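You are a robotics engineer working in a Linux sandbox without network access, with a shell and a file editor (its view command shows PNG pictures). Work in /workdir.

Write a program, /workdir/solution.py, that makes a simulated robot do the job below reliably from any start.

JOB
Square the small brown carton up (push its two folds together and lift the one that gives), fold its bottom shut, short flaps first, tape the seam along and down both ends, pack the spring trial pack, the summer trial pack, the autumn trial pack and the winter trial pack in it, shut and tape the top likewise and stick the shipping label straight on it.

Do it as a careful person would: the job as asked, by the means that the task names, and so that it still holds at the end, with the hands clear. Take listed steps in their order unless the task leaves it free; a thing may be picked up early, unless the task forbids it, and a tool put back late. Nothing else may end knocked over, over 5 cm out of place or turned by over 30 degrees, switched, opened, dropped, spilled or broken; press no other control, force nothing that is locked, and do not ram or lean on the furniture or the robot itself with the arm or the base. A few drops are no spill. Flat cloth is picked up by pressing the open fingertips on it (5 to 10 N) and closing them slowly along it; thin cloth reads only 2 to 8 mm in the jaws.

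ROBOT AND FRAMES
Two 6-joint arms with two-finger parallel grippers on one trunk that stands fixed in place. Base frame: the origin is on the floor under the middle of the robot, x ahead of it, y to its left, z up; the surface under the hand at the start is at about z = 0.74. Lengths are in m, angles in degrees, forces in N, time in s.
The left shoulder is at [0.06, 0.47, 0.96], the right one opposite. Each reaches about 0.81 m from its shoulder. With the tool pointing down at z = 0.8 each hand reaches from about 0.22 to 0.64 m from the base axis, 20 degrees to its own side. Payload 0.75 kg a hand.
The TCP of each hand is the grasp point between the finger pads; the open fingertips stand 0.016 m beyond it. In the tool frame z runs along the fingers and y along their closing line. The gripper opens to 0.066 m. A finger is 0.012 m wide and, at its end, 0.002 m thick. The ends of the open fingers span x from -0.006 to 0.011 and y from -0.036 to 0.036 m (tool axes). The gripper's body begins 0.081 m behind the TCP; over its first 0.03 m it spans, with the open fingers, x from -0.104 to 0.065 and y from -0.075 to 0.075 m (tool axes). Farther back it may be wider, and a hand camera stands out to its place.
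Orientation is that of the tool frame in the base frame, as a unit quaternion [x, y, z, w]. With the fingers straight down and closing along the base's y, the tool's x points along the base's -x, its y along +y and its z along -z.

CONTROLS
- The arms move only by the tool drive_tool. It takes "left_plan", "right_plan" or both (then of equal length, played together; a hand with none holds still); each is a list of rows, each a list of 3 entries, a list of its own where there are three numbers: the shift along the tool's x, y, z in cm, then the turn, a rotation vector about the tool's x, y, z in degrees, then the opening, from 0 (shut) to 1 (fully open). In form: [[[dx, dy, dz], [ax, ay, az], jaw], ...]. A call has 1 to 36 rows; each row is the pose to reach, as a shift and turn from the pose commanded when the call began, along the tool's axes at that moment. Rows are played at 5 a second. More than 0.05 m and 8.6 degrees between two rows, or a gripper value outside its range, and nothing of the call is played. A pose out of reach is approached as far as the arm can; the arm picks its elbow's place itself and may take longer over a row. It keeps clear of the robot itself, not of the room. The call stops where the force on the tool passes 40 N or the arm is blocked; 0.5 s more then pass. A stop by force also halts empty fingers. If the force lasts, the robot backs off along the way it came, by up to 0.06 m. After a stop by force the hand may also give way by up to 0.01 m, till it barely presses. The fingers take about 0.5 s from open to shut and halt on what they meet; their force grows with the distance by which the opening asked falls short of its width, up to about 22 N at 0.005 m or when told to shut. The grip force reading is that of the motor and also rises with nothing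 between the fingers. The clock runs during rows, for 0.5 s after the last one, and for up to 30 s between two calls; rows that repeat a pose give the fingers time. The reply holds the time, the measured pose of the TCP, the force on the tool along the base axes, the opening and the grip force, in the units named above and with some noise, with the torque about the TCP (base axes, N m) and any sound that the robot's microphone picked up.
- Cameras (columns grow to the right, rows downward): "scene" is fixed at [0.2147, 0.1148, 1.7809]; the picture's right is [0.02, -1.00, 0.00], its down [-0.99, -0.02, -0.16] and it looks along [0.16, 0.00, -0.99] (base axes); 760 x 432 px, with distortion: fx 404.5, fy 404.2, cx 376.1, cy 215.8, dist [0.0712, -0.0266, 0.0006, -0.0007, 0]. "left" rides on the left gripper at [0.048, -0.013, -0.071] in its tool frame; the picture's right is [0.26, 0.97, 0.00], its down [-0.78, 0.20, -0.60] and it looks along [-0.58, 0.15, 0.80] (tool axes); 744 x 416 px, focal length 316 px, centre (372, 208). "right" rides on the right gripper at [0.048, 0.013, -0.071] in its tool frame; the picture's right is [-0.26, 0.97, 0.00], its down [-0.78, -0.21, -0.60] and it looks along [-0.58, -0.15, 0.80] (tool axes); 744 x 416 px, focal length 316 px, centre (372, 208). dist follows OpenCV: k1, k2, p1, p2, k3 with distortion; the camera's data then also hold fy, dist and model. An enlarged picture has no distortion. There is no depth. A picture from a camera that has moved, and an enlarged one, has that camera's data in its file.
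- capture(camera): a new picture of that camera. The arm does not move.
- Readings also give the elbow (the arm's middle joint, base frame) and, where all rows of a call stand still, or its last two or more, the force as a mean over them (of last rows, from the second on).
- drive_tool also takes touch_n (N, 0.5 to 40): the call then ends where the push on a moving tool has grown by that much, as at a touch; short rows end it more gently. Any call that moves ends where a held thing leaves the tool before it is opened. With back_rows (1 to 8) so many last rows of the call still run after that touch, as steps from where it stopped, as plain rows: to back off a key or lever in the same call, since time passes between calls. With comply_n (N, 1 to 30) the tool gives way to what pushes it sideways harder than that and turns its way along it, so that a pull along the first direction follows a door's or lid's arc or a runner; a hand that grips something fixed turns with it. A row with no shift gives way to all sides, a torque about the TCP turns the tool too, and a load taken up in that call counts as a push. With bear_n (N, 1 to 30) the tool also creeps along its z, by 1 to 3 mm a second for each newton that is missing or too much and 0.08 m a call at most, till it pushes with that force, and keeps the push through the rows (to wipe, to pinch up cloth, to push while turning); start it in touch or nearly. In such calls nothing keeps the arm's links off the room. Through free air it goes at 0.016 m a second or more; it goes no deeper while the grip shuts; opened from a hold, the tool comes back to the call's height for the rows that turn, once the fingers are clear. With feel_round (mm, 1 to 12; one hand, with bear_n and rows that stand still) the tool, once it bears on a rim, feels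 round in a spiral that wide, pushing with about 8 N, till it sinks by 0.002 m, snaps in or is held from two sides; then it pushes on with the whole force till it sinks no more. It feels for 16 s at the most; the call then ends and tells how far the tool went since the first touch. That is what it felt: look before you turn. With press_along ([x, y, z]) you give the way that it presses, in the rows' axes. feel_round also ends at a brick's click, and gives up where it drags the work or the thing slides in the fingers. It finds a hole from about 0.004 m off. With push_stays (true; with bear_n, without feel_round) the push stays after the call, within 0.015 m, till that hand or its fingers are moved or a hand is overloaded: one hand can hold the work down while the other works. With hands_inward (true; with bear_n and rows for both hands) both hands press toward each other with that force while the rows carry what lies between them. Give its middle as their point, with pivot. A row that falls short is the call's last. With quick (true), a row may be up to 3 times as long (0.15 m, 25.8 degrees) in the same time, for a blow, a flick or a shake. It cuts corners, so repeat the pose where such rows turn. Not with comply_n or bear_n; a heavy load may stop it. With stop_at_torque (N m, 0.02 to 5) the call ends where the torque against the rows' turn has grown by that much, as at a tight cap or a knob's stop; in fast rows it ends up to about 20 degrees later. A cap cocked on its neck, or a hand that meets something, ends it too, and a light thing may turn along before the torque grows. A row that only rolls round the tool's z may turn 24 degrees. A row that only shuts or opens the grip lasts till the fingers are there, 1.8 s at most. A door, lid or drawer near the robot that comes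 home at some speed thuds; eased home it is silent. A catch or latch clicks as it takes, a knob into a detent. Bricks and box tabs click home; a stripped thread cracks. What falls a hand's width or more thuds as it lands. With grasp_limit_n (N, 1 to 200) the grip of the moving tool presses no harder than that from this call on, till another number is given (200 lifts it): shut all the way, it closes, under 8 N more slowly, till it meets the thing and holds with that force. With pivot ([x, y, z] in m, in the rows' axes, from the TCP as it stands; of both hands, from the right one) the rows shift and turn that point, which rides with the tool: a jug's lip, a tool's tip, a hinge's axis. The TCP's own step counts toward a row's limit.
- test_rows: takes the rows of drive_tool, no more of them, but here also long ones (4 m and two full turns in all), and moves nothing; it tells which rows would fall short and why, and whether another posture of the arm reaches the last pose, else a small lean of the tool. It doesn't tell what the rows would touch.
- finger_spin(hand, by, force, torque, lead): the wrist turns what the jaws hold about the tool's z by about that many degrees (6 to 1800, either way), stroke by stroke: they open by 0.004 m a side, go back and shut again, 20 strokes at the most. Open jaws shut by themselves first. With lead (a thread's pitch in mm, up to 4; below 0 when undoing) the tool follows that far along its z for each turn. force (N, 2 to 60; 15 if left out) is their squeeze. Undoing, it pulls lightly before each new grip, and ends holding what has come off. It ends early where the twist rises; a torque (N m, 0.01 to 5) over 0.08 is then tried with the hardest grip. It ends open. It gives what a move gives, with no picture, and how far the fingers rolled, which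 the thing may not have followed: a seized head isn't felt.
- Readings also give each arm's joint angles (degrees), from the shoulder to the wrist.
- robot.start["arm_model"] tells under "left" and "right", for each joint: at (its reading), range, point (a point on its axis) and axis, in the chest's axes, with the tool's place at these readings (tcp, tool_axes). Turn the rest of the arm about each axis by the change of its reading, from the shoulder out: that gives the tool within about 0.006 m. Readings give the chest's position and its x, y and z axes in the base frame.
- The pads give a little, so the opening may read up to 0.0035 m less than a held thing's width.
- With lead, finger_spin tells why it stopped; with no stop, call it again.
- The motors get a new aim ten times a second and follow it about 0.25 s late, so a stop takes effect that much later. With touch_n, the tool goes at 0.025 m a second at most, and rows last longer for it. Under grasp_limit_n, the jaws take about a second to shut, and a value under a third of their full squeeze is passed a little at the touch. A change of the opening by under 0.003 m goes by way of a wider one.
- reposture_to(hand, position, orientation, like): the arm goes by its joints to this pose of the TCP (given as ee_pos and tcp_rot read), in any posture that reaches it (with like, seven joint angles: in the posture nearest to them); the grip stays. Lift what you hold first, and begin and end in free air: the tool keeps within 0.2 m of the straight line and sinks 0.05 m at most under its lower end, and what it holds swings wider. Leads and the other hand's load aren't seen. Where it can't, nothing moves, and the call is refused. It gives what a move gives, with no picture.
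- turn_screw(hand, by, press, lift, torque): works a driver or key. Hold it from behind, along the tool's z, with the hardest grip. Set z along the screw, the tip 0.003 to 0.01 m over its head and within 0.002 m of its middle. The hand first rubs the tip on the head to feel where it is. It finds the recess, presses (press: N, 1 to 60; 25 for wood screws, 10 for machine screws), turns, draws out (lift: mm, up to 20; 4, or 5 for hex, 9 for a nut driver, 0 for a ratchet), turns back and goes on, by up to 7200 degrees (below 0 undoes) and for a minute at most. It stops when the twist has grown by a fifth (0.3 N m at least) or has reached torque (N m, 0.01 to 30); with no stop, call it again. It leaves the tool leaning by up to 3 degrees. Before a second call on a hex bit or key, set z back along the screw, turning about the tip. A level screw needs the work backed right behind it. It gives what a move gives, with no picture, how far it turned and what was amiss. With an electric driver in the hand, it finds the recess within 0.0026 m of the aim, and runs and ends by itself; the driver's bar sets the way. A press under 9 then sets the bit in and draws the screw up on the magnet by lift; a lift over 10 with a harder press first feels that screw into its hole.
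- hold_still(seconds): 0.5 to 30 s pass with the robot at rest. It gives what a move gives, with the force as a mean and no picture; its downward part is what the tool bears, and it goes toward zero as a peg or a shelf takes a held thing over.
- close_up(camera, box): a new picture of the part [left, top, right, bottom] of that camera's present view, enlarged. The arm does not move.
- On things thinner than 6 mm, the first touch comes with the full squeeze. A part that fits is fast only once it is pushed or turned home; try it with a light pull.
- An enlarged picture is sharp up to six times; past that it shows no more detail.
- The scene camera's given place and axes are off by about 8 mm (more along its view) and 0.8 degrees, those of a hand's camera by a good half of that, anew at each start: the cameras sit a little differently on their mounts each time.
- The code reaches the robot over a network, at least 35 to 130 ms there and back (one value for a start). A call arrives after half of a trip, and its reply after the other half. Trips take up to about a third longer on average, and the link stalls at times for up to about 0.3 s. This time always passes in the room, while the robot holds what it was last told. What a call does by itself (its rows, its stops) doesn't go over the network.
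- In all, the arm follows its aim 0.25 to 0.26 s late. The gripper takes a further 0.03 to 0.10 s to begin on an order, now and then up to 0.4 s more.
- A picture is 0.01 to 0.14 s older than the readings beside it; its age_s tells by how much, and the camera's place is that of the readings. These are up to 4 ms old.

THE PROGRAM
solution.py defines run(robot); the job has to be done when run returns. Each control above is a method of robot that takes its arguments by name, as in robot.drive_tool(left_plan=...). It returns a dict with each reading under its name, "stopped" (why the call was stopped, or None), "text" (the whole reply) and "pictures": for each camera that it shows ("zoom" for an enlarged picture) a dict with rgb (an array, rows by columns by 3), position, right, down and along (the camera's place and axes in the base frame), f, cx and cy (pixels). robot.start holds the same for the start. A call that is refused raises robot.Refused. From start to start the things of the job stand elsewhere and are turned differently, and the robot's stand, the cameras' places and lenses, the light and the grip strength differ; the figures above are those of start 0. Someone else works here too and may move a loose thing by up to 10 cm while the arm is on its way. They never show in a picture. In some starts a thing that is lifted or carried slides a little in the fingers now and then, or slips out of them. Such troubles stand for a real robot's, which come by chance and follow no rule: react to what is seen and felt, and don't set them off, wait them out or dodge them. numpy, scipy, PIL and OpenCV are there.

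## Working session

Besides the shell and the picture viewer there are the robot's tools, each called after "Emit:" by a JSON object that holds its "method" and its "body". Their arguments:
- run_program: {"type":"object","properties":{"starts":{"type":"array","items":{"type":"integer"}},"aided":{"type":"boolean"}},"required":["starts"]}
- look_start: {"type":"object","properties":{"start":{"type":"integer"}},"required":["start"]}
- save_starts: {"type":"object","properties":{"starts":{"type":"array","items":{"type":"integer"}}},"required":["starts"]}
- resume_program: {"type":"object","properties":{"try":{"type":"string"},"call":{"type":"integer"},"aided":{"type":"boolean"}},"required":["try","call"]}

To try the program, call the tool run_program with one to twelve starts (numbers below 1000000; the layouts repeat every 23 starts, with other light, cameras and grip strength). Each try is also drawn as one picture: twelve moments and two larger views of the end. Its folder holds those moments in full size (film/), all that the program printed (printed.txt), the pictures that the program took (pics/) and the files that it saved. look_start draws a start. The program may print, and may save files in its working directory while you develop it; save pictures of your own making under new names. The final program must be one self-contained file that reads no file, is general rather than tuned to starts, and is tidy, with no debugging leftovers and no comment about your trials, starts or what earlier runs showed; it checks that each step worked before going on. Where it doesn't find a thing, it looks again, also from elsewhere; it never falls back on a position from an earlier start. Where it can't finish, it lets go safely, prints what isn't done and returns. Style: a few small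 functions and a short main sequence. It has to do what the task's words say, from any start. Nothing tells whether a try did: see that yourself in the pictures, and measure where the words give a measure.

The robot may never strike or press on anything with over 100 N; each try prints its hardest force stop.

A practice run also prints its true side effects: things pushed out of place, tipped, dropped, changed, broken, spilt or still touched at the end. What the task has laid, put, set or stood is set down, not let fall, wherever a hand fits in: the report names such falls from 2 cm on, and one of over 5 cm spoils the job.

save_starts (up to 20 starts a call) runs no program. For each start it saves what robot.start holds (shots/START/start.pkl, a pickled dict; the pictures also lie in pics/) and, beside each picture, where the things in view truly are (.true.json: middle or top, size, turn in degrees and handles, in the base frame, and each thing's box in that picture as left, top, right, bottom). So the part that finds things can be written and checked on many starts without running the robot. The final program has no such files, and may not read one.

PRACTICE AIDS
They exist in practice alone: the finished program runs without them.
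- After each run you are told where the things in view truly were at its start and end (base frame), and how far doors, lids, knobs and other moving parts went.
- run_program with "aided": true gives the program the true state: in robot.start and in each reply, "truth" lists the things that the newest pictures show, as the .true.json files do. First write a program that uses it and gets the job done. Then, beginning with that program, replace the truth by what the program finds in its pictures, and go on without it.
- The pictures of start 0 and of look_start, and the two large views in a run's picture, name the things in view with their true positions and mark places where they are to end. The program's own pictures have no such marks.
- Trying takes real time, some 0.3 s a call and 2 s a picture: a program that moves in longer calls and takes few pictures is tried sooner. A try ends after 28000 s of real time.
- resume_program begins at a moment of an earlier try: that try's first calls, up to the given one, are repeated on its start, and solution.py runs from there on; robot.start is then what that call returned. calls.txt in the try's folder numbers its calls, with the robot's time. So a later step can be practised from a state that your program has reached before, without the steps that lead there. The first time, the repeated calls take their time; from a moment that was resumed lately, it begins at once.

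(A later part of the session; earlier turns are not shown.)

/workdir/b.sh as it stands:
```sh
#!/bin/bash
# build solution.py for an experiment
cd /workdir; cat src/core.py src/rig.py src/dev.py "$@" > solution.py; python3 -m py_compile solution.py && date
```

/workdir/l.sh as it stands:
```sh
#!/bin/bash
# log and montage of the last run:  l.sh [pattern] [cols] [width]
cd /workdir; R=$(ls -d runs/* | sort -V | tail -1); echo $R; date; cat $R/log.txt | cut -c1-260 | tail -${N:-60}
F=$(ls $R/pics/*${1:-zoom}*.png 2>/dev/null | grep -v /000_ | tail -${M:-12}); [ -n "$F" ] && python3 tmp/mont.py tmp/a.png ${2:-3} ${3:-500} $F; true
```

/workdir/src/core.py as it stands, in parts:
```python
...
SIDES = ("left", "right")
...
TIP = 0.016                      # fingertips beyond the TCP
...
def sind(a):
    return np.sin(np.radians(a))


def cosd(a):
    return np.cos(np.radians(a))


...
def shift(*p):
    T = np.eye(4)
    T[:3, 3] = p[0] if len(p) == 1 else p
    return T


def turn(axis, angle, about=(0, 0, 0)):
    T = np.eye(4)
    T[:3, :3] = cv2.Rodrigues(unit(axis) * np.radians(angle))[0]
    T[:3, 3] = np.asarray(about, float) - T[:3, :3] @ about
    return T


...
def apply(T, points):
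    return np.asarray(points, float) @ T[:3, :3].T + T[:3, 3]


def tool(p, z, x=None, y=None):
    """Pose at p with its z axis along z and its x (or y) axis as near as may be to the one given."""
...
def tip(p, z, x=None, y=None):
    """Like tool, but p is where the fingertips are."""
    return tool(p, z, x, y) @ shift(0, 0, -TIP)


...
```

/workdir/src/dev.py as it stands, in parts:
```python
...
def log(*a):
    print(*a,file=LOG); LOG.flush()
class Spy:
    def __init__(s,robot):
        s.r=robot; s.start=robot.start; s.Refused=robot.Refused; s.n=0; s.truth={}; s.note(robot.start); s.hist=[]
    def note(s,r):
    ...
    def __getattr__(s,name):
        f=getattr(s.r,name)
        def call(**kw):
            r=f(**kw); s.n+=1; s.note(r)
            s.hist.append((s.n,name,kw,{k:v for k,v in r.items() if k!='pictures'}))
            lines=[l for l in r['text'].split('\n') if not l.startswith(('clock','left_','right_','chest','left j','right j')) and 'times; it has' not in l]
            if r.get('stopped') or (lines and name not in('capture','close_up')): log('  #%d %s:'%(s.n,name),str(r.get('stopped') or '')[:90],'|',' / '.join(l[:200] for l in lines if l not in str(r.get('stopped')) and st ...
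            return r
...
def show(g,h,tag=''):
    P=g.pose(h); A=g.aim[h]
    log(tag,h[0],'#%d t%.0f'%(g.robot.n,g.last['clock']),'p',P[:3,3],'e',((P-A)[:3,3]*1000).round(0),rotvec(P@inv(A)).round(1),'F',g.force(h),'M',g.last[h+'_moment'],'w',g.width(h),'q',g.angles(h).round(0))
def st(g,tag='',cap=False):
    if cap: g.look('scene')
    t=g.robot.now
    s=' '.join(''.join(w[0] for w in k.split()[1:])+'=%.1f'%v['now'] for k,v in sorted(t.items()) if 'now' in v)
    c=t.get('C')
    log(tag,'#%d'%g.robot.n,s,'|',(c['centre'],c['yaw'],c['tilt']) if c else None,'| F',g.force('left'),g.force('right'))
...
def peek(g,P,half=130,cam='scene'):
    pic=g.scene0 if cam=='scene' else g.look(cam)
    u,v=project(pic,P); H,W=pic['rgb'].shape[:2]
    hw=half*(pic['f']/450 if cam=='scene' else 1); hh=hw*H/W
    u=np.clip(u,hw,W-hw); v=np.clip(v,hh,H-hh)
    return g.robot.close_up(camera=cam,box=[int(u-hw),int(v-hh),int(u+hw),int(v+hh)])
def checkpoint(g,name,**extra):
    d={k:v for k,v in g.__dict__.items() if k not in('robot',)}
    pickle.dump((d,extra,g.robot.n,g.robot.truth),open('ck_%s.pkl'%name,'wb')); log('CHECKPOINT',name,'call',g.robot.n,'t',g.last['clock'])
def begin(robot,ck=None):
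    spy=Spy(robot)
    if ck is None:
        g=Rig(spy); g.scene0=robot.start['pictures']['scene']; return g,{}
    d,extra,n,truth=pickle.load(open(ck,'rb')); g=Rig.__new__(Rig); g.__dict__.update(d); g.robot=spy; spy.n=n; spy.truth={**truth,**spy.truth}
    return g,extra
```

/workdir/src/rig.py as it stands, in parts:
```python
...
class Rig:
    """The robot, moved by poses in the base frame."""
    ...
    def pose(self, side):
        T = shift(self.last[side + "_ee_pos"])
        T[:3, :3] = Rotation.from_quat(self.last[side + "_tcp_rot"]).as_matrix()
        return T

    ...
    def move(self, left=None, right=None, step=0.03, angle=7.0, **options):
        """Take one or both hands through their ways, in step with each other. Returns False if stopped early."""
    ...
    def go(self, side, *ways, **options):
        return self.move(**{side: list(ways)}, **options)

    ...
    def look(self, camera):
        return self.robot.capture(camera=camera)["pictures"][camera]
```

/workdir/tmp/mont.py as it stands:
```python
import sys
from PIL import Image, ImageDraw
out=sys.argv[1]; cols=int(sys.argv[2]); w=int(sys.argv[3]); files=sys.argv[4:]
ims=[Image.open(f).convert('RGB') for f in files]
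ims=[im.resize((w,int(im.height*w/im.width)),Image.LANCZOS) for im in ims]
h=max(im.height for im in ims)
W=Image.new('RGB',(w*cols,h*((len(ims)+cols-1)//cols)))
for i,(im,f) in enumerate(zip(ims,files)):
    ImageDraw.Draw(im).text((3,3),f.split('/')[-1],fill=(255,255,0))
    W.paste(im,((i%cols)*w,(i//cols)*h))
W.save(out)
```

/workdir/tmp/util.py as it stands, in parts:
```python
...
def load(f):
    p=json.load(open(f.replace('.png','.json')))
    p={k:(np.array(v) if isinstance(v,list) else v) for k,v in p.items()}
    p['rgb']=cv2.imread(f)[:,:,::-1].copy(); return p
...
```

```bash
cd /workdir; ./l.sh zoom 2 500 | sed 's/bbf.*lw=/lw=/'
```

```text
runs/013_start9
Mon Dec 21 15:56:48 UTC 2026
VARIANT x 0 x 0 left
  #4 drive_tool: stopped in row 9 (left hand): the force on the tool changed by as much as was asked; the c | 
  #5 drive_tool: stopped in row 10 (right hand): the force on the tool changed by as much as was asked; the | 
{'left': np.float64(0.0018181818181818299), 'right': np.float64(0.0)}
0.012 #6 lw=2.0 | ([0.334, -0.075, 0.742], -77.0, 0) | F [-3.4  4.3  1.1] [-0.9 -1.5 -0.8]
0.025 #7 lw=2.0 | ([0.334, -0.072, 0.742], -76.0, 0) | F [-4.9 11.   3.6] [-1.7 -6.3 -0.1]
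0.04 #8 lw=2.0 | ([0.339, -0.074, 0.742], -77.0, 0) | F [-11.1  24.2  12.1] [ -0.7 -16.9   1.4]
0.055 #9 lw=2.0 | ([0.345, -0.076, 0.743], -78.0, 0) | F [-14.7  34.6  14.8] [  2.7 -27.3   1.5]
0.06 #10 lw=2.0 | ([0.345, -0.074, 0.742], -78.0, 0) | F [-1.3  1.5 -1.9] [-1.5 -1.4  1.1]
0.06 #11 lw=2.0 | ([0.345, -0.074, 0.742], -78.0, 0) | F [-0.4 -0.1 -3.6] [-2.3 -1.1  1.3]
 l #11 t22 p [0.3307 0.0285 0.7884] e [ 13.  30. -17.] [5.1 1.4 0.8] F [-0.4 -0.1 -3.6] M [-0.1, -0.08, -0.04] w 0.0461 q [ 59.  48.  67.  -2.  70. -17.]
 r #11 t22 p [ 0.3978 -0.3325  0.7595] e [ 15. -48.  -0.] [-0.8  0.1 -3.3] F [-2.3 -1.1  1.3] M [-0.01, -0.07, 0.0] w 0.0458 q [ 23.  27. 117.  -1.  37. -76.]
VARIANT x 30 x 42 left
  #15 drive_tool: stopped in row 7 (left hand): the force on the tool changed by as much as was asked; the c | 
  #16 drive_tool: stopped in row 4 (right hand): the force on the tool changed by as much as was asked; the  | 
{'left': np.float64(0.008000000000000007), 'right': np.float64(0.014545454545454528)}
0.012 #17 lw=2.0 | ([0.345, -0.074, 0.742], -78.0, 0) | F [-2.1  3.4  1.6] [ 3.9 -2.2  1.1]
0.025 #18 lw=2.0 | ([0.345, -0.074, 0.742], -78.0, 0) | F [-2.8  3.2  1.7] [ 2.6 -2.3 -0.6]
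0.04 #19 lw=2.0 | ([0.345, -0.074, 0.742], -78.0, 0) | F [-1.6  3.9  1. ] [ 4.3 -1.7  0.2]
0.055 #20 lw=2.0 | ([0.345, -0.075, 0.742], -78.0, 0) | F [-2.5  5.2  1.5] [ 2.7  0.3 -2.6]
0.06 #21 lw=2.0 | ([0.345, -0.075, 0.742], -78.0, 0) | F [-0.7  0.1 -2.9] [ 3.   0.2 -2.6]
0.06 #22 lw=2.0 | ([0.345, -0.075, 0.742], -78.0, 0) | F [-0.7  0.4 -2.5] [ 3.6  0.5 -1.6]
 l #22 t40 p [0.3394 0.0365 0.7937] e [ 12.  28. -16.] [4.2 0.9 0.5] F [-0.7  0.4 -2.5] M [-0.12, -0.09, 0.06] w 0.0 q [ 53.  34.  99.  24.  26. -44.]
 r #22 t40 p [ 0.4035 -0.3384  0.7691] e [ 12. -45.  -1.] [-0.8  0.1 -2.9] F [ 3.6  0.5 -1.6] M [0.04, 0.07, 0.07] w 0.0001 q [   0.   33.  117.   54.   53. -142.]
VARIANT y 30 x 42 right
  #26 drive_tool: stopped in row 8 (left hand): the force on the tool changed by as much as was asked; the c | 
  #27 drive_tool: stopped in row 6 (right hand): the force on the tool changed by as much as was asked; the  | 
{'left': np.float64(0.0040000000000000036), 'right': np.float64(0.013636363636363669)}
0.012 #28 lw=2.0 | ([0.345, -0.075, 0.742], -78.0, 0) | F [-2.5  3.2  1. ] [ 3.7 -2.1  0.1]
0.025 #29 lw=2.0 | ([0.345, -0.075, 0.742], -78.0, 0) | F [-2.   2.8  1.8] [ 4.  -1.4 -1.2]
0.04 #30 lw=2.0 | ([0.345, -0.075, 0.742], -78.0, 0) | F [-3.4  3.4  1.6] [ 3.2 -2.5 -0.8]
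0.055 #31 lw=2.0 | ([0.348, -0.083, 0.742], -79.0, 0) | F [-3.5  3.8  1.8] [ 4.5 -1.  -0.9]
0.06 #32 lw=2.0 | ([0.35, -0.087, 0.742], -79.0, 0) | F [-3.   3.8  1.9] [ 3.4  0.3 -3.3]
0.06 #33 lw=2.0 | ([0.35, -0.088, 0.742], -80.0, 0) | F [-2.8  3.6  1.8] [ 3.4  0.6 -3.2]
 l #33 t60 p [0.3429 0.031  0.7604] e [15. 24. -0.] [ 2.6 -0.4  0.2] F [-2.8  3.6  1.8] M [-0.06, -0.09, 0.05] w 0.0 q [53. 38. 99. 33. 20. 36.]
 r #33 t60 p [ 0.4043 -0.3391  0.8095] e [ 13. -44.  -5.] [-0.5 -0.1 -3.6] F [ 3.4  0.6 -3.2] M [-0.04, -0.08, -0.08] w 0.0335 q [   0.   27.  117.   52.   57. -136.]
```

```bash
cd /workdir; cat >> src/rig.py <<'EOF'

    def resync(self, side, T):
        """Go to a pose by an absolute order, which makes the commanded pose known again."""
        self.last = self.robot.reposture_to(hand=side, position=T[:3, 3].tolist(),
                                            orientation=Rotation.from_matrix(T[:3, :3]).as_quat().tolist())
        self.aim[side] = T
EOF
cat > tmp/e1.py <<'EOF'
def run(robot):
    g,_=begin(robot)
    g.move(tool([0.4,0.3,1.0],-Z,x=-X),tool([0.4,-0.42,1.0],-Z,x=-X)); g.look('scene')
    def CF():
        c=g.robot.truth['C']; return shift(c['centre'][0],c['centre'][1],0.74)@turn(Z,c['yaw'])
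    def P(side,u,z,tilt,mode):
        s=1 if side=='left' else -1
        return C@tip([u,0,z],[s*sind(tilt),0,-cosd(tilt)],x=[-s,0,0] if mode=='x' else [0,-1,0])
    for (ml,tl,jl),(mr,tr,jr) in [(('y',42,0.0),('x',42,0.0)),(('y',42,0.0),('x',10,0.6)),(('x',32,0.6),('x',35,0.6)),(('y',15,1.0),('x',48,0.6))]:
        log('VARIANT',ml,tl,mr,tr)
        C=CF(); ol=0.033*(jl==1.0)
        PL=lambda u,z: P('left',u,z,tl,ml)@shift(0,ol*np.sign((C[:3,0]@P('left',u,z,tl,ml)[:3,1])),0)
        PR=lambda u,z: P('right',u,z,tr,mr)
        g.move([(PL(-0.13,0.08),jl)],[(PR(0.28,0.08),jr)])
        for h in SIDES: g.resync(h,g.aim[h]); show(g,h)
        g.move(PL(-0.13,0.025),PR(0.28,0.025))
        z0={}
        for h,u,F in (('left',-0.13,PL),('right',0.28,PR)):
            g.go(h,F(u,-0.02),step=0.004,touch_n=6)
            z0[h]=0.025+g.aim[h][2,3]-F(u,0.025)[2,3]
        log(z0); zl,zr=z0['left'],z0['right']
        for d,dz in ((0.018,0),(0.03,0),(0.04,0.0),(0.047,0.003),(0.05,0.02)):
            g.move(PL(-0.13+d*0.9,zl+d*0.02),PR(0.28-d*1.1,zr+d*0.02+dz),step=0.005); st(g,d)
            if g.robot.truth['C left wall']['now']>4: break
        show(g,'left');show(g,'right');peek(g,[0.35,-0.15,0.78],200)
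        if g.robot.truth['C left wall']['now']>4: break
        g.move([PL(-0.10,zl),PL(-0.14,zl+0.003),PL(-0.14,0.08)],[PR(0.25,zr),PR(0.285,zr+0.003),PR(0.285,0.08)],step=0.015)
EOF
./b.sh tmp/e1.py
```

```text
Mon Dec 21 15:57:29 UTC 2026
```

Emit:
{"method": "run_program", "body": {"starts": [9], "aided": true}}

```text
start 9: the program ran to its end; ended at 78 s after 53 calls; force stops 2, the hardest at 40 N; side effects: trial carton is still touched; trial carton right is still touched; trial carton back is still touched; trial carton left is still touched; picture: runs/014_start9/film.png
truly, at the start (base frame, m): small brown carton middle [0.335, -0.076, 0.742], turned -77.0 degrees; spring trial pack middle [0.322, 0.327, 0.76], turned 33.0 degrees; small brown carton inside top [0.291, -0.086, 0.818], turned -77.0 degrees; summer trial pack middle [0.318, 0.205, 0.76], turned 76.0 degrees; autumn trial pack middle [0.445, 0.356, 0.76], turned 1.0 degrees; winter trial pack middle [0.443, 0.155, 0.76], turned -104.0 degrees; shipping label middle [0.588, 0.224, 0.815], turned -79.0 degrees; small brown carton left wall middle [0.327, -0.042, 0.748], turned to 2.0 degrees (shut 90.0, open 0.0); small brown carton left bottom flap middle [0.244, -0.061, 0.748], turned to 0.0 degrees (shut 90.0, open 0.0); small brown carton front bottom flap middle [0.248, -0.096, 0.742], turned to 0.0 degrees (shut 90.0, open 0.0); small brown carton left top flap middle [0.409, -0.022, 0.748], turned to 0.0 degrees (shut 90.0, open 0.0); small brown carton front top flap middle [0.421, -0.055, 0.742], turned to 0.0 degrees (shut 90.0, open 0.0); small brown carton back wall middle [0.37, -0.221, 0.751], turned to 178.0 degrees (shut 90.0, open 0.0); small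 brown carton back bottom flap middle [0.283, -0.242, 0.751], turned to 0.0 degrees (shut 90.0, open 0.0); small brown carton back top flap middle [0.456, -0.201, 0.751], turned to 0.0 degrees (shut 90.0, open 0.0); label feeder middle [0.614, 0.229, 0.777], turned -79.0 degrees
truly, at the end (base frame, m): small brown carton middle [0.365, -0.088, 0.743], turned -81.0 degrees; spring trial pack middle [0.322, 0.327, 0.76], turned 33.0 degrees; small brown carton inside top [0.32, -0.094, 0.82], turned -81.0 degrees; summer trial pack middle [0.319, 0.22, 0.76], turned 67.0 degrees; autumn trial pack middle [0.445, 0.356, 0.76], turned 1.0 degrees; winter trial pack middle [0.443, 0.155, 0.76], turned -104.0 degrees; shipping label middle [0.588, 0.224, 0.815], turned -79.0 degrees; small brown carton left wall middle [0.359, -0.053, 0.753], turned to 5.3 degrees (shut 90.0, open 0.0); small brown carton right wall middle [0.393, -0.271, 0.753], turned to 5.3 degrees (shut 90.0, open 0.0); small brown carton left top flap middle [0.443, -0.04, 0.753], turned to 0.0 degrees (shut 90.0, open 0.0); small brown carton left bottom flap middle [0.275, -0.066, 0.753], turned to 0.0 degrees (shut 90.0, open 0.0); small brown carton front top flap middle [0.452, -0.075, 0.743], turned to 0.1 degrees (shut 90.0, open 0.0); small brown carton right bottom flap middle [0.309, -0.284, 0.753], turned to 0.3 degrees (shut 90.0, open 0.0); small brown carton back wall middle [0.387, -0.235, 0.763], turned to 174.8 degrees (shut 90.0, open 0.0); small brown carton right top flap middle [0.477, -0.258, 0.753], turned to 0.0 degrees (shut 90.0, open 0.0); small brown carton front bottom flap middle [0.277, -0.102, 0.743], turned to 0.1 degrees (shut 90.0, open 0.0)
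truly, parts that move: small brown carton left wall turns from 90 (shut) to 0 (open) degrees: 2 at the start, 2 to 5.3 on the way, 5.3 at the end; small brown carton left bottom flap turns from 90 (shut) to 0 (open) degrees: 0 at the start, 0 to 0 on the way, 0 at the end; small brown carton front bottom flap turns from 90 (shut) to 0 (open) degrees: 0 at the start, 0 to 0.1 on the way, 0.1 at the end; small brown carton left top flap turns from 90 (shut) to 0 (open) degrees: 0 at the start, 0 to 0 on the way, 0 at the end; small brown carton front top flap turns from 90 (shut) to 0 (open) degrees: 0 at the start, 0 to 0.1 on the way, 0.1 at the end; small brown carton back wall turns from 90 (shut) to 0 (open) degrees: 178 at the start, 174.7 to 178 on the way, 174.8 at the end; small brown carton back bottom flap turns from 90 (shut) to 0 (open) degrees: 0 at the start, 0 to 0 on the way, 0 at the end; small brown carton back top flap turns from 90 (shut) to 0 (open) degrees: 0 at the start, 0 to 0 on the way, 0 at the end
```

```bash
cd /workdir; ./l.sh zoom 2 500 | sed 's/bbf.*lw=/lw=/' | grep -v 'stopped in row'
```

```text
runs/014_start9
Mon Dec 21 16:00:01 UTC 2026
{'left': np.float64(-0.0012499999999999734), 'right': np.float64(0.0015625000000000222)}
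  #22 drive_tool:  | stops so far: 1, the hardest at 40 N
0.018 #22 lw=2.0 | ([0.344, -0.082, 0.742], -77.0, 0) | F [-3.4  5.3  4.1] [ 2.1 -0.2  1. ]
  #23 drive_tool:  | stops so far: 1, the hardest at 40 N
0.03 #23 lw=2.0 | ([0.348, -0.086, 0.742], -78.0, 0) | F [-9.4 19.3 14.9] [ 0.9 -9.9  3.9]
  #24 drive_tool:  | stops so far: 1, the hardest at 40 N
0.04 #24 lw=2.0 | ([0.352, -0.09, 0.742], -78.0, 0) | F [-13.5  29.1  21.4] [  2.1 -18.8   5.2]
0.047 #25 lw=2.0 | ([0.354, -0.093, 0.742], -78.0, 0) | F [1.4 0.1 1.8] [ 1.8 -1.5  3.4]
  #26 drive_tool:  | stops so far: 2, the hardest at 40 N
0.05 #26 lw=2.0 | ([0.355, -0.093, 0.745], -79.0, 2) | F [-3.1  9.8  3.6] [ 2.  -6.7 -3.9]
 l #26 t39 p [0.3285 0.0335 0.752 ] e [ 5. 24.  0.] [1.9 0.8 1.4] F [-3.1  9.8  3.6] M [-0.07, 0.09, -0.06] w 0.0 q [ 53.  38. 110. 109.  16. -38.]
 r #26 t39 p [ 0.4067 -0.3528  0.7713] e [ 10. -47.  -7.] [-1.8  0.5 -4.7] F [ 2.  -6.7 -3.9] M [0.0, -0.13, 0.04] w 0.04 q [ 14.  25. 117.  13.  38. -94.]
  #28 drive_tool:  | stops so far: 2, the hardest at 40 N
VARIANT x 32 x 35
  #29 drive_tool:  | stops so far: 2, the hardest at 40 N
  #30 reposture_to:  | stops so far: 2, the hardest at 40 N
 l #30 t47 p [0.3232 0.0489 0.8262] e [-4.  6. -7.] [ 1.1  0.8 -0. ] F [-3.1  1.9  2. ] M [0.07, 0.09, -0.11] w 0.0401 q [ 53.  26. 107.  36.  23. -56.]
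  #31 reposture_to:  | stops so far: 2, the hardest at 40 N
 r #31 t48 p [ 0.4137 -0.3771  0.8298] e [-2. -1. -3.] [-0.2  0.5  0.1] F [-1.5 -1.   2.3] M [-0.03, -0.07, -0.04] w 0.04 q [  -3.   23.  113.   39.   61. -130.]
  #32 drive_tool:  | stops so far: 2, the hardest at 40 N
{'left': np.float64(0.008125000000000049), 'right': np.float64(0.005312499999999942)}
  #35 drive_tool:  | stops so far: 2, the hardest at 40 N
0.018 #35 lw=2.0 | ([0.355, -0.09, 0.742], -78.0, 0) | F [-2.3  3.3  1.4] [ 1.5 -0.2 -1.1]
  #36 drive_tool:  | stops so far: 2, the hardest at 40 N
0.03 #36 lw=2.0 | ([0.356, -0.09, 0.742], -78.0, 0) | F [-6.  13.8  9.7] [ 5.5 -7.5  1.9]
  #37 drive_tool:  | stops so far: 2, the hardest at 40 N
0.04 #37 lw=2.0 | ([0.359, -0.093, 0.742], -78.0, 0) | F [-10.2  21.9  14.7] [  7.4 -14.4   3.5]
  #38 drive_tool:  | stops so far: 2, the hardest at 40 N
0.047 #38 lw=2.0 | ([0.362, -0.095, 0.742], -79.0, 0) | F [-12.5  28.   19.6] [  8.1 -19.8  -0.8]
  #39 drive_tool:  | stops so far: 2, the hardest at 40 N
0.05 #39 lw=2.1 | ([0.364, -0.097, 0.745], -80.0, 2) | F [-11.8  28.3  19.2] [  5.6 -20.3  -3.3]
 l #39 t59 p [0.3437 0.0186 0.7642] e [ 7. 20.  2.] [1.5 1.8 2.3] F [-11.8  28.3  19.2] M [0.23, -0.28, 0.51] w 0.0391 q [ 53.  39.  98.  39.  20. -56.]
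 r #39 t59 p [ 0.4184 -0.3632  0.7713] e [ 14. -41.  -8.] [-1.6 -0.2 -4.5] F [  5.6 -20.3  -3.3] M [-0.24, -0.04, -0.03] w 0.0399 q [  -0.   31.  115.   46.   49. -133.]
  #41 drive_tool:  | stops so far: 2, the hardest at 40 N
VARIANT y 15 x 48
  #42 drive_tool:  | stops so far: 2, the hardest at 40 N
  #43 reposture_to:  | stops so far: 2, the hardest at 40 N
 l #43 t66 p [0.339  0.0139 0.8377] e [-1.  4. -6.] [1.  0.5 0.1] F [-0.5  2.3  0.8] M [0.09, 0.07, -0.01] w 0.0661 q [56. 36. 81.  8. 50. 62.]
  #44 reposture_to:  | stops so far: 2, the hardest at 40 N
 r #44 t66 p [ 0.4081 -0.379   0.8296] e [-1. -1. -1.] [-0.3  0.1  0.2] F [ 0.9 -0.6  0.7] M [0.06, 0.06, 0.1] w 0.0399 q [  -8.   28.  114.   49.   68. -140.]
  #45 drive_tool:  | stops so far: 2, the hardest at 40 N
{'left': np.float64(0.0015625000000000222), 'right': np.float64(0.006249999999999978)}
  #48 drive_tool:  | stops so far: 2, the hardest at 40 N
0.018 #48 lw=2.0 | ([0.358, -0.091, 0.742], -80.0, 0) | F [-2.5  4.7  1.5] [ 3.5 -0.8 -1.2]
  #49 drive_tool:  | stops so far: 2, the hardest at 40 N
0.03 #49 lw=2.0 | ([0.357, -0.084, 0.742], -80.0, 0) | F [-7.1 11.3  5.3] [ 3.4 -8.8  3.8]
  #50 drive_tool:  | stops so far: 2, the hardest at 40 N
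0.04 #50 lw=2.0 | ([0.36, -0.086, 0.742], -80.0, 0) | F [-9.2 20.3  9.8] [  4.3 -13.2   3.7]
  #51 drive_tool:  | stops so far: 2, the hardest at 40 N
0.047 #51 lw=2.0 | ([0.363, -0.087, 0.742], -81.0, 0) | F [-11.3  26.3  14.2] [  6.1 -19.3   0.4]
  #52 drive_tool:  | stops so far: 2, the hardest at 40 N
0.05 #52 lw=5.3 | ([0.365, -0.088, 0.743], -81.0, 1) | F [-11.   27.5  14.1] [  5.7 -19.7  -4.4]
 l #52 t78 p [ 0.3573 -0.0128  0.7672] e [ 9. 22.  1.] [2.7 1.  1.3] F [-11.   27.5  14.1] M [0.51, 0.25, -0.04] w 0.0662 q [57. 50. 70.  7. 50. 64.]
 r #52 t78 p [ 0.4061 -0.3593  0.7714] e [  7. -35.  -7.] [-1.3  0.1 -4.1] F [  5.7 -19.7  -4.4] M [-0.25, 0.08, 0.16] w 0.0398 q [  -5.   35.  117.   58.   58. -146.]
```

```bash
cd /workdir; head -12 runs/014_start9/log.txt | sed 's/bbf.*lw=/lw=/' | grep -v 'stop' | cut -c1-150; python3 - <<'EOF'
s=open('src/dev.py').read()
s=s.replace("'left j','right j'))","'left j','right j','stops so far'))")
s=s.replace("if r.get('stopped') or (lines","if (r.get('stopped') and 'as much as was asked' not in r['stopped']) or (not r.get('stopped') and lines")
s=s.replace("""        def call(**kw):
            r=f(**kw)""","""        def call(**kw):
            if s.g is not None and s.n: snap(s.g,str(s.n))
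            r=f(**kw)""")
s=s.replace("s.r=robot; s.start","s.g=None; s.r=robot; s.start")
a=s.index("def checkpoint")
s=s[:a]+'''def snap(g,name,**extra):
    os.makedirs('ck',exist_ok=True)
    d={k:v for k,v in g.__dict__.items() if k not in('robot','scene0')}
    d['last']={k:v for k,v in d['last'].items() if k!='pictures'}
    pickle.dump((d,extra,g.robot.n,g.robot.truth,{k:(v if k!='rgb' else np.zeros(v.shape[:2]+(0,))) for k,v in g.scene0.items()}),open('ck/%s.pkl'%name,'wb'))
def checkpoint(g,name,**extra):
    snap(g,name,**extra); log('CHECKPOINT',name,'call',g.robot.n,'t',g.last['clock'])
def begin(robot,run=None,name=None):
    spy=Spy(robot)
    if run is None:
        g=Rig(spy); g.scene0=robot.start['pictures']['scene']; spy.g=g; return g,{}
    import glob
    d,extra,n,truth,scene0=pickle.load(open(glob.glob('/workdir/runs/%03d_*/ck/%s.pkl'%(run,name))[0],'rb')); g=Rig.__new__(Rig); g.__dict__.update(d); g.robot=spy; spy.n=n; spy.truth={**truth,**spy.truth}
    g.scene0=scene0; spy.g=g; log('resumed at',n,'clock',g.last['clock'],robot.start.get('clock'))
    return g,extra
def CF(g):
    c=g.robot.truth['C']; return shift(c['centre'][0],c['centre'][1],0.74)@turn(Z,c['yaw'])
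def wall(g):
    t=g.robot.now
    for k in('C left wall','C right wall'):
        if k in t: return t[k]['now']
    return 180-t['C back wall']['now']
'''
open('src/dev.py','w').write(s)
EOF
cat > tmp/e1.py <<'EOF'
def run(robot):
    g,_=begin(robot)
    g.move(tool([0.4,0.3,1.0],-Z,x=-X),tool([0.4,-0.42,1.0],-Z,x=-X)); g.look('scene')
    def P(side,u,z,tilt):
        s=1 if side=='left' else -1
        return C@tip([u,0,z],[s*sind(tilt),0,-cosd(tilt)],x=[-s,0,0])
    C=CF(g); tl,tr=32,35
    PL=lambda u,z,t=tl: P('left',u,z,t)
    PR=lambda u,z,t=tr: P('right',u,z,t)
    g.move([(PL(-0.13,0.08),0.6)],[(PR(0.28,0.08),0.6)])
    g.move(PL(-0.13,0.025),PR(0.28,0.025))
    z0={}
    for h,u,F in (('left',-0.13,PL),('right',0.28,PR)):
        g.go(h,F(u,-0.02),step=0.004,touch_n=6)
        z0[h]=0.025+g.aim[h][2,3]-F(u,0.025)[2,3]
    log(z0); zl,zr=z0['left'],z0['right']
    for d,dz in ((0.018,0),(0.03,0),(0.04,0.005),(0.045,0.015),(0.048,0.03),(0.05,0.045),(0.052,0.06),(0.054,0.08)):
        g.move(PL(-0.13+d*0.8,zl+d*0.1),PR(0.28-d*1.2,zr+d*0.02+dz),step=0.005); st(g,d)
        if wall(g)>10: break
    show(g,'left');show(g,'right');peek(g,[0.35,-0.15,0.78],200)
    checkpoint(g,'end',C=C)
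EOF
./b.sh tmp/e1.py
```

```text
VARIANT y 42 x 42
 l #4 t8 p [0.3036 0.0616 0.8302] e [ 0.  1. -2.] [ 0.3  0.2 -0.1] F [ 0.6 -0.5  1.1] M [-0.08, 0.05, -0.13] w 0.0 q [ 52.  22. 120.  94.  16. -23.]
 r #5 t9 p [ 0.3986 -0.3589  0.83  ] e [-2.  0. -2.] [-0.   0.2  0.4] F [ 0.1 -0.7  1.3] M [0.09, 0.09, 0.0] w 0.0001 q [  -3.   24.  116.   46.   63.
{'left': np.float64(-0.0012499999999999734), 'right': np.float64(0.006250000000000089)}
0.018 #9 lw=2.0 | ([0.335, -0.076, 0.742], -77.0, 0) | F [-2.1  2.9  2.3] [ 1.7  0.1 -0.1]
0.03 #10 lw=2.0 | ([0.339, -0.078, 0.742], -77.0, 0) | F [-9.1 19.7 15.5] [  4.7 -12.    3.6]
0.04 #11 lw=2.0 | ([0.342, -0.081, 0.742], -77.0, 0) | F [-12.6  28.9  22.6] [  7.2 -19.4   4.3]
0.047 #12 lw=2.0 | ([0.344, -0.083, 0.742], -77.0, 0) | F [ 0.8 -0.7  1. ] [-0.3 -0.5  0. ]
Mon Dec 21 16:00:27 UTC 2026
```

Emit:
{"method": "run_program", "body": {"starts": [9], "aided": true}}

```text
start 9: the program ran to its end; ended at 25 s after 15 calls; force stops 1, the hardest at 40 N; side effects: trial carton left is still touched; picture: runs/015_start9/film.png
truly, at the start (base frame, m): small brown carton middle [0.335, -0.076, 0.742], turned -77.0 degrees; spring trial pack middle [0.322, 0.327, 0.76], turned 33.0 degrees; small brown carton inside top [0.291, -0.086, 0.818], turned -77.0 degrees; summer trial pack middle [0.318, 0.205, 0.76], turned 76.0 degrees; autumn trial pack middle [0.445, 0.356, 0.76], turned 1.0 degrees; winter trial pack middle [0.443, 0.155, 0.76], turned -104.0 degrees; shipping label middle [0.588, 0.224, 0.815], turned -79.0 degrees; small brown carton left wall middle [0.327, -0.042, 0.748], turned to 2.0 degrees (shut 90.0, open 0.0); small brown carton left bottom flap middle [0.244, -0.061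, 0.748], turned to 0.0 degrees (shut 90.0, open 0.0); small brown carton front bottom flap middle [0.248, -0.096, 0.742], turned to 0.0 degrees (shut 90.0, open 0.0); small brown carton left top flap middle [0.409, -0.022, 0.748], turned to 0.0 degrees (shut 90.0, open 0.0); small brown carton front top flap middle [0.421, -0.055, 0.742], turned to 0.0 degrees (shut 90.0, open 0.0); small brown carton back wall middle [0.37, -0.221, 0.751], turned to 178.0 degrees (shut 90.0, open 0.0); small brown carton back bottom flap middle [0.283, -0.242, 0.751], turned to 0.0 degrees (shut 90.0, open 0.0); small brown carton back top flap middle [0.456, -0.201, 0.751], turned to 0.0 degrees (shut 90.0, open 0.0); label feeder middle [0.614, 0.229, 0.777], turned -79.0 degrees
truly, at the end (base frame, m): small brown carton middle [0.337, -0.078, 0.742], turned -79.0 degrees; spring trial pack middle [0.322, 0.327, 0.76], turned 33.0 degrees; small brown carton inside top [0.293, -0.087, 0.818], turned -79.0 degrees; summer trial pack middle [0.318, 0.205, 0.76], turned 76.0 degrees; autumn trial pack middle [0.445, 0.356, 0.76], turned 1.0 degrees; winter trial pack middle [0.443, 0.155, 0.76], turned -104.0 degrees; shipping label middle [0.588, 0.224, 0.815], turned -79.0 degrees; small brown carton left wall middle [0.33, -0.044, 0.748], turned to 2.0 degrees (shut 90.0, open 0.0); small brown carton left top flap middle [0.414, -0.028, 0.748], turned to 0.0 degrees (shut 90.0, open 0.0); small brown carton left bottom flap middle [0.247, -0.06, 0.748], turned to 0.0 degrees (shut 90.0, open 0.0); small brown carton right wall middle [0.372, -0.26, 0.744], turned to 2.0 degrees (shut 90.0, open 0.0); small brown carton right top flap middle [0.456, -0.244, 0.744], turned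 to -0.1 degrees (shut 90.0, open 0.0); small brown carton back wall middle [0.366, -0.225, 0.751], turned to 178.0 degrees (shut 90.0, open 0.0); small brown carton front top flap middle [0.424, -0.061, 0.742], turned to 0.1 degrees (shut 90.0, open 0.0); small brown carton front bottom flap middle [0.25, -0.095, 0.742], turned to -0.0 degrees (shut 90.0, open 0.0); small brown carton back top flap middle [0.453, -0.208, 0.751], turned to 0.1 degrees (shut 90.0, open 0.0)
truly, parts that move: small brown carton left wall turns from 90 (shut) to 0 (open) degrees: 2 at the start, 2 to 2.1 on the way, 2 at the end; small brown carton left bottom flap turns from 90 (shut) to 0 (open) degrees: 0 at the start, 0 to 0 on the way, 0 at the end; small brown carton front bottom flap turns from 90 (shut) to 0 (open) degrees: 0 at the start, 0 to 0 on the way, -0 at the end; small brown carton left top flap turns from 90 (shut) to 0 (open) degrees: 0 at the start, 0 to 0 on the way, 0 at the end; small brown carton front top flap turns from 90 (shut) to 0 (open) degrees: 0 at the start, 0 to 0.1 on the way, 0.1 at the end; small brown carton back wall turns from 90 (shut) to 0 (open) degrees: 178 at the start, 178 to 178 on the way, 178 at the end; small brown carton back bottom flap turns from 90 (shut) to 0 (open) degrees: 0 at the start, 0 to 0.1 on the way, 0.1 at the end; small brown carton back top flap turns from 90 (shut) to 0 (open) degrees: 0 at the start, 0 to 0.1 on the way, 0.1 at the end
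```

```bash
cd /workdir; ./l.sh zoom 2 600 | sed 's/bbf.*lw=/lw=/' | grep -v 'stopped in row'
```

```text
runs/015_start9
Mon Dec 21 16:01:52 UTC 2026
{'left': np.float64(0.007187500000000013), 'right': np.float64(0.005312499999999942)}
0.018 #7 lw=2.0 | ([0.334, -0.074, 0.742], -76.0, 0) | F [-2.6  2.4  2.2] [ 3.1 -8.8 10.2]
0.03 #8 lw=2.0 | ([0.333, -0.072, 0.742], -77.0, 0) | F [-8.2 15.8 11.6] [  5.8 -11.    5.6]
0.04 #9 lw=2.0 | ([0.335, -0.074, 0.742], -78.0, 0) | F [-11.4  24.1  18.3] [  7.2 -17.   -2.2]
0.045 #10 lw=2.1 | ([0.335, -0.076, 0.744], -79.0, 1) | F [-12.5  28.2  19.5] [  7.1 -20.1  -3.3]
0.048 #11 lw=2.1 | ([0.337, -0.077, 0.748], -79.0, 3) | F [0.  0.3 4.2] [ 0.5 -2.6  0.6]
0.05 #12 lw=2.0 | ([0.337, -0.078, 0.742], -79.0, 0) | F [-2.2  2.4  1.2] [ 4.7 -0.1 -3. ]
0.052 #13 lw=2.0 | ([0.337, -0.078, 0.742], -79.0, 0) | F [-2.2  2.2  2.2] [ 3.2  0.4 -3.2]
0.054 #14 lw=2.0 | ([0.337, -0.078, 0.742], -79.0, 0) | F [-1.4  3.   3. ] [ 1.4 -0.5 -3.9]
 l #14 t25 p [0.3249 0.0337 0.7679] e [11. 17.  2.] [1.1 0.6 2.7] F [-1.4  3.   3. ] M [-0.05, -0.09, 0.06] w 0.0391 q [ 55.  35. 105.  45.  14. -60.]
 r #14 t25 p [ 0.4001 -0.3298  0.8388] e [ 15. -35.  -1.] [-0.6 -0.6 -4.5] F [ 1.4 -0.5 -3.9] M [-0.03, -0.09, -0.04] w 0.0401 q [   5.   19.  118.   44.   54. -124.]
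CHECKPOINT end call 15 t 25.1
```

```bash
cd /workdir; cat > tmp/e1.py <<'EOF'
def run(robot):
    g,_=begin(robot)
    g.scene0=pickle.load(open('/workdir/shots/9/start.pkl','rb'))['pictures']['scene']
    g.aim['left']=shift(-0.009,-0.022,-0.001)@g.pose('left'); g.aim['right']=shift(-0.007,0.035,0.007)@g.pose('right')
    g.jaw={'left':1.0,'right':0.6}
    C=shift(0.365,-0.088,0.74)@turn(Z,-81)
    u=C[:3,0]
    # relax a little, close the left fingers about the outer one
    A=shift(-0.008*u)@g.aim['left']; s=np.sign(u@A[:3,1])
    g.move([(A@shift(0,-s*0.033*k/6,0),1-k/6) for k in range(1,7)],shift(0.008*u+[0,0,0.01])@g.aim['right']); st(g,'closed',cap=True)
    PR=lambda u,z,t: C@tip([u,0,z],[-sind(t),0,-cosd(t)],x=[1,0,0])
    L0=g.aim['left']; pt=apply(L0,[0,0,TIP]); v=C[:3,1]
    for a,tl in ((35,10),(50,20),(65,30)):
        g.move(turn(v,-tl,pt)@shift(-0.01*u+[0,0,0.004])@L0,PR(0.11+0.15*cosd(a)+0.006,0.15*sind(a)-0.008,55),step=0.01); st(g,a); peek(g,[0.35,-0.15,0.8],170)
    show(g,'left');show(g,'right')
    checkpoint(g,'end',C=C)
EOF
./b.sh tmp/e1.py
```

```text
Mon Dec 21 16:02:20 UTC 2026
```

Emit:
{"method": "resume_program", "body": {"try": "014_start9", "call": 52, "aided": true}}

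```text
start 9: the program crashed; ended at 78 s after 0 calls; force stops 2, the hardest at 41 N; side effects: trial carton is still touched; trial carton right is still touched; trial carton back is still touched; trial carton left is still touched; picture: runs/016_start9/film.png
truly, at the start (base frame, m): small brown carton middle [0.335, -0.076, 0.742], turned -77.0 degrees; spring trial pack middle [0.322, 0.327, 0.76], turned 33.0 degrees; small brown carton inside top [0.291, -0.086, 0.818], turned -77.0 degrees; summer trial pack middle [0.318, 0.205, 0.76], turned 76.0 degrees; autumn trial pack middle [0.445, 0.356, 0.76], turned 1.0 degrees; winter trial pack middle [0.443, 0.155, 0.76], turned -104.0 degrees; shipping label middle [0.588, 0.224, 0.815], turned -79.0 degrees; small brown carton left wall middle [0.327, -0.042, 0.748], turned to 2.0 degrees (shut 90.0, open 0.0); small brown carton left bottom flap middle [0.244, -0.061, 0.748], turned to 0.0 degrees (shut 90.0, open 0.0); small brown carton front bottom flap middle [0.248, -0.096, 0.742], turned to 0.0 degrees (shut 90.0, open 0.0); small brown carton left top flap middle [0.409, -0.022, 0.748], turned to 0.0 degrees (shut 90.0, open 0.0); small brown carton front top flap middle [0.421, -0.055, 0.742], turned to 0.0 degrees (shut 90.0, open 0.0); small brown carton back wall middle [0.37, -0.221, 0.751], turned to 178.0 degrees (shut 90.0, open 0.0); small brown carton back bottom flap middle [0.283, -0.242, 0.751], turned to 0.0 degrees (shut 90.0, open 0.0); small brown carton back top flap middle [0.456, -0.201, 0.751], turned to 0.0 degrees (shut 90.0, open 0.0); label feeder middle [0.614, 0.229, 0.777], turned -79.0 degrees
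truly, at the end (base frame, m): spring trial pack middle [0.322, 0.327, 0.76], turned 33.0 degrees; small brown carton inside top [0.32, -0.091, 0.823], turned -81.0 degrees; summer trial pack middle [0.319, 0.22, 0.76], turned 66.0 degrees; autumn trial pack middle [0.445, 0.356, 0.76], turned 1.0 degrees; winter trial pack middle [0.443, 0.155, 0.76], turned -104.0 degrees; shipping label middle [0.588, 0.224, 0.815], turned -79.0 degrees; small brown carton left wall middle [0.359, -0.052, 0.751], turned to 2.0 degrees (shut 90.0, open 0.0); small brown carton right wall middle [0.392, -0.27, 0.756], turned to 2.0 degrees (shut 90.0, open 0.0); small brown carton left top flap middle [0.443, -0.039, 0.751], turned to 0.0 degrees (shut 90.0, open 0.0); small brown carton left bottom flap middle [0.275, -0.065, 0.751], turned to -0.0 degrees (shut 90.0, open 0.0); small brown carton front top flap middle [0.452, -0.074, 0.746], turned to 0.1 degrees (shut 90.0, open 0.0); small brown carton right bottom flap middle [0.308, -0.283, 0.755], turned to -0.0 degrees (shut 90.0, open 0.0); small brown carton back wall middle [0.387, -0.235, 0.761], turned to 178.0 degrees (shut 90.0, open 0.0); small brown carton right top flap middle [0.476, -0.257, 0.756], turned to -0.0 degrees (shut 90.0, open 0.0); small brown carton front bottom flap middle [0.277, -0.101, 0.746], turned to 0.2 degrees (shut 90.0, open 0.0); small brown carton back bottom flap middle [0.299, -0.248, 0.761], turned to 0.0 degrees (shut 90.0, open 0.0)
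truly, parts that move: small brown carton left wall turns from 90 (shut) to 0 (open) degrees: 2 at the start, 2 to 2.4 on the way, 2 at the end; small brown carton left bottom flap turns from 90 (shut) to 0 (open) degrees: 0 at the start, 0 to 0 on the way, -0 at the end; small brown carton front bottom flap turns from 90 (shut) to 0 (open) degrees: 0 at the start, 0 to 0.2 on the way, 0.2 at the end; small brown carton left top flap turns from 90 (shut) to 0 (open) degrees: 0 at the start, 0 to 0 on the way, 0 at the end; small brown carton front top flap turns from 90 (shut) to 0 (open) degrees: 0 at the start, 0 to 0.1 on the way, 0.1 at the end; small brown carton back wall turns from 90 (shut) to 0 (open) degrees: 178 at the start, 177.6 to 178 on the way, 178 at the end; small brown carton back bottom flap turns from 90 (shut) to 0 (open) degrees: 0 at the start, 0 to 0 on the way, 0 at the end; small brown carton back top flap turns from 90 (shut) to 0 (open) degrees: 0 at the start, 0 to 0 on the way, 0 at the end
Traceback (most recent call last):
  File "solution.py", line 319, in run
    g,_=begin(robot)
        ~~~~~^^^^^^^
  File "solution.py", line 306, in begin
    g=Rig(spy); g.scene0=robot.start['pictures']['scene']; spy.g=g; return g,{}
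                         ~~~~~~~~~~~~~~~~~~~~~~~^^^^^^^^^
KeyError: 'scene'
```

```bash
cd /workdir; ./l.sh zoom 3 500 | grep -v 'stopped in row'
```

```text
runs/016_start9
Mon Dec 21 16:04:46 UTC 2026
```

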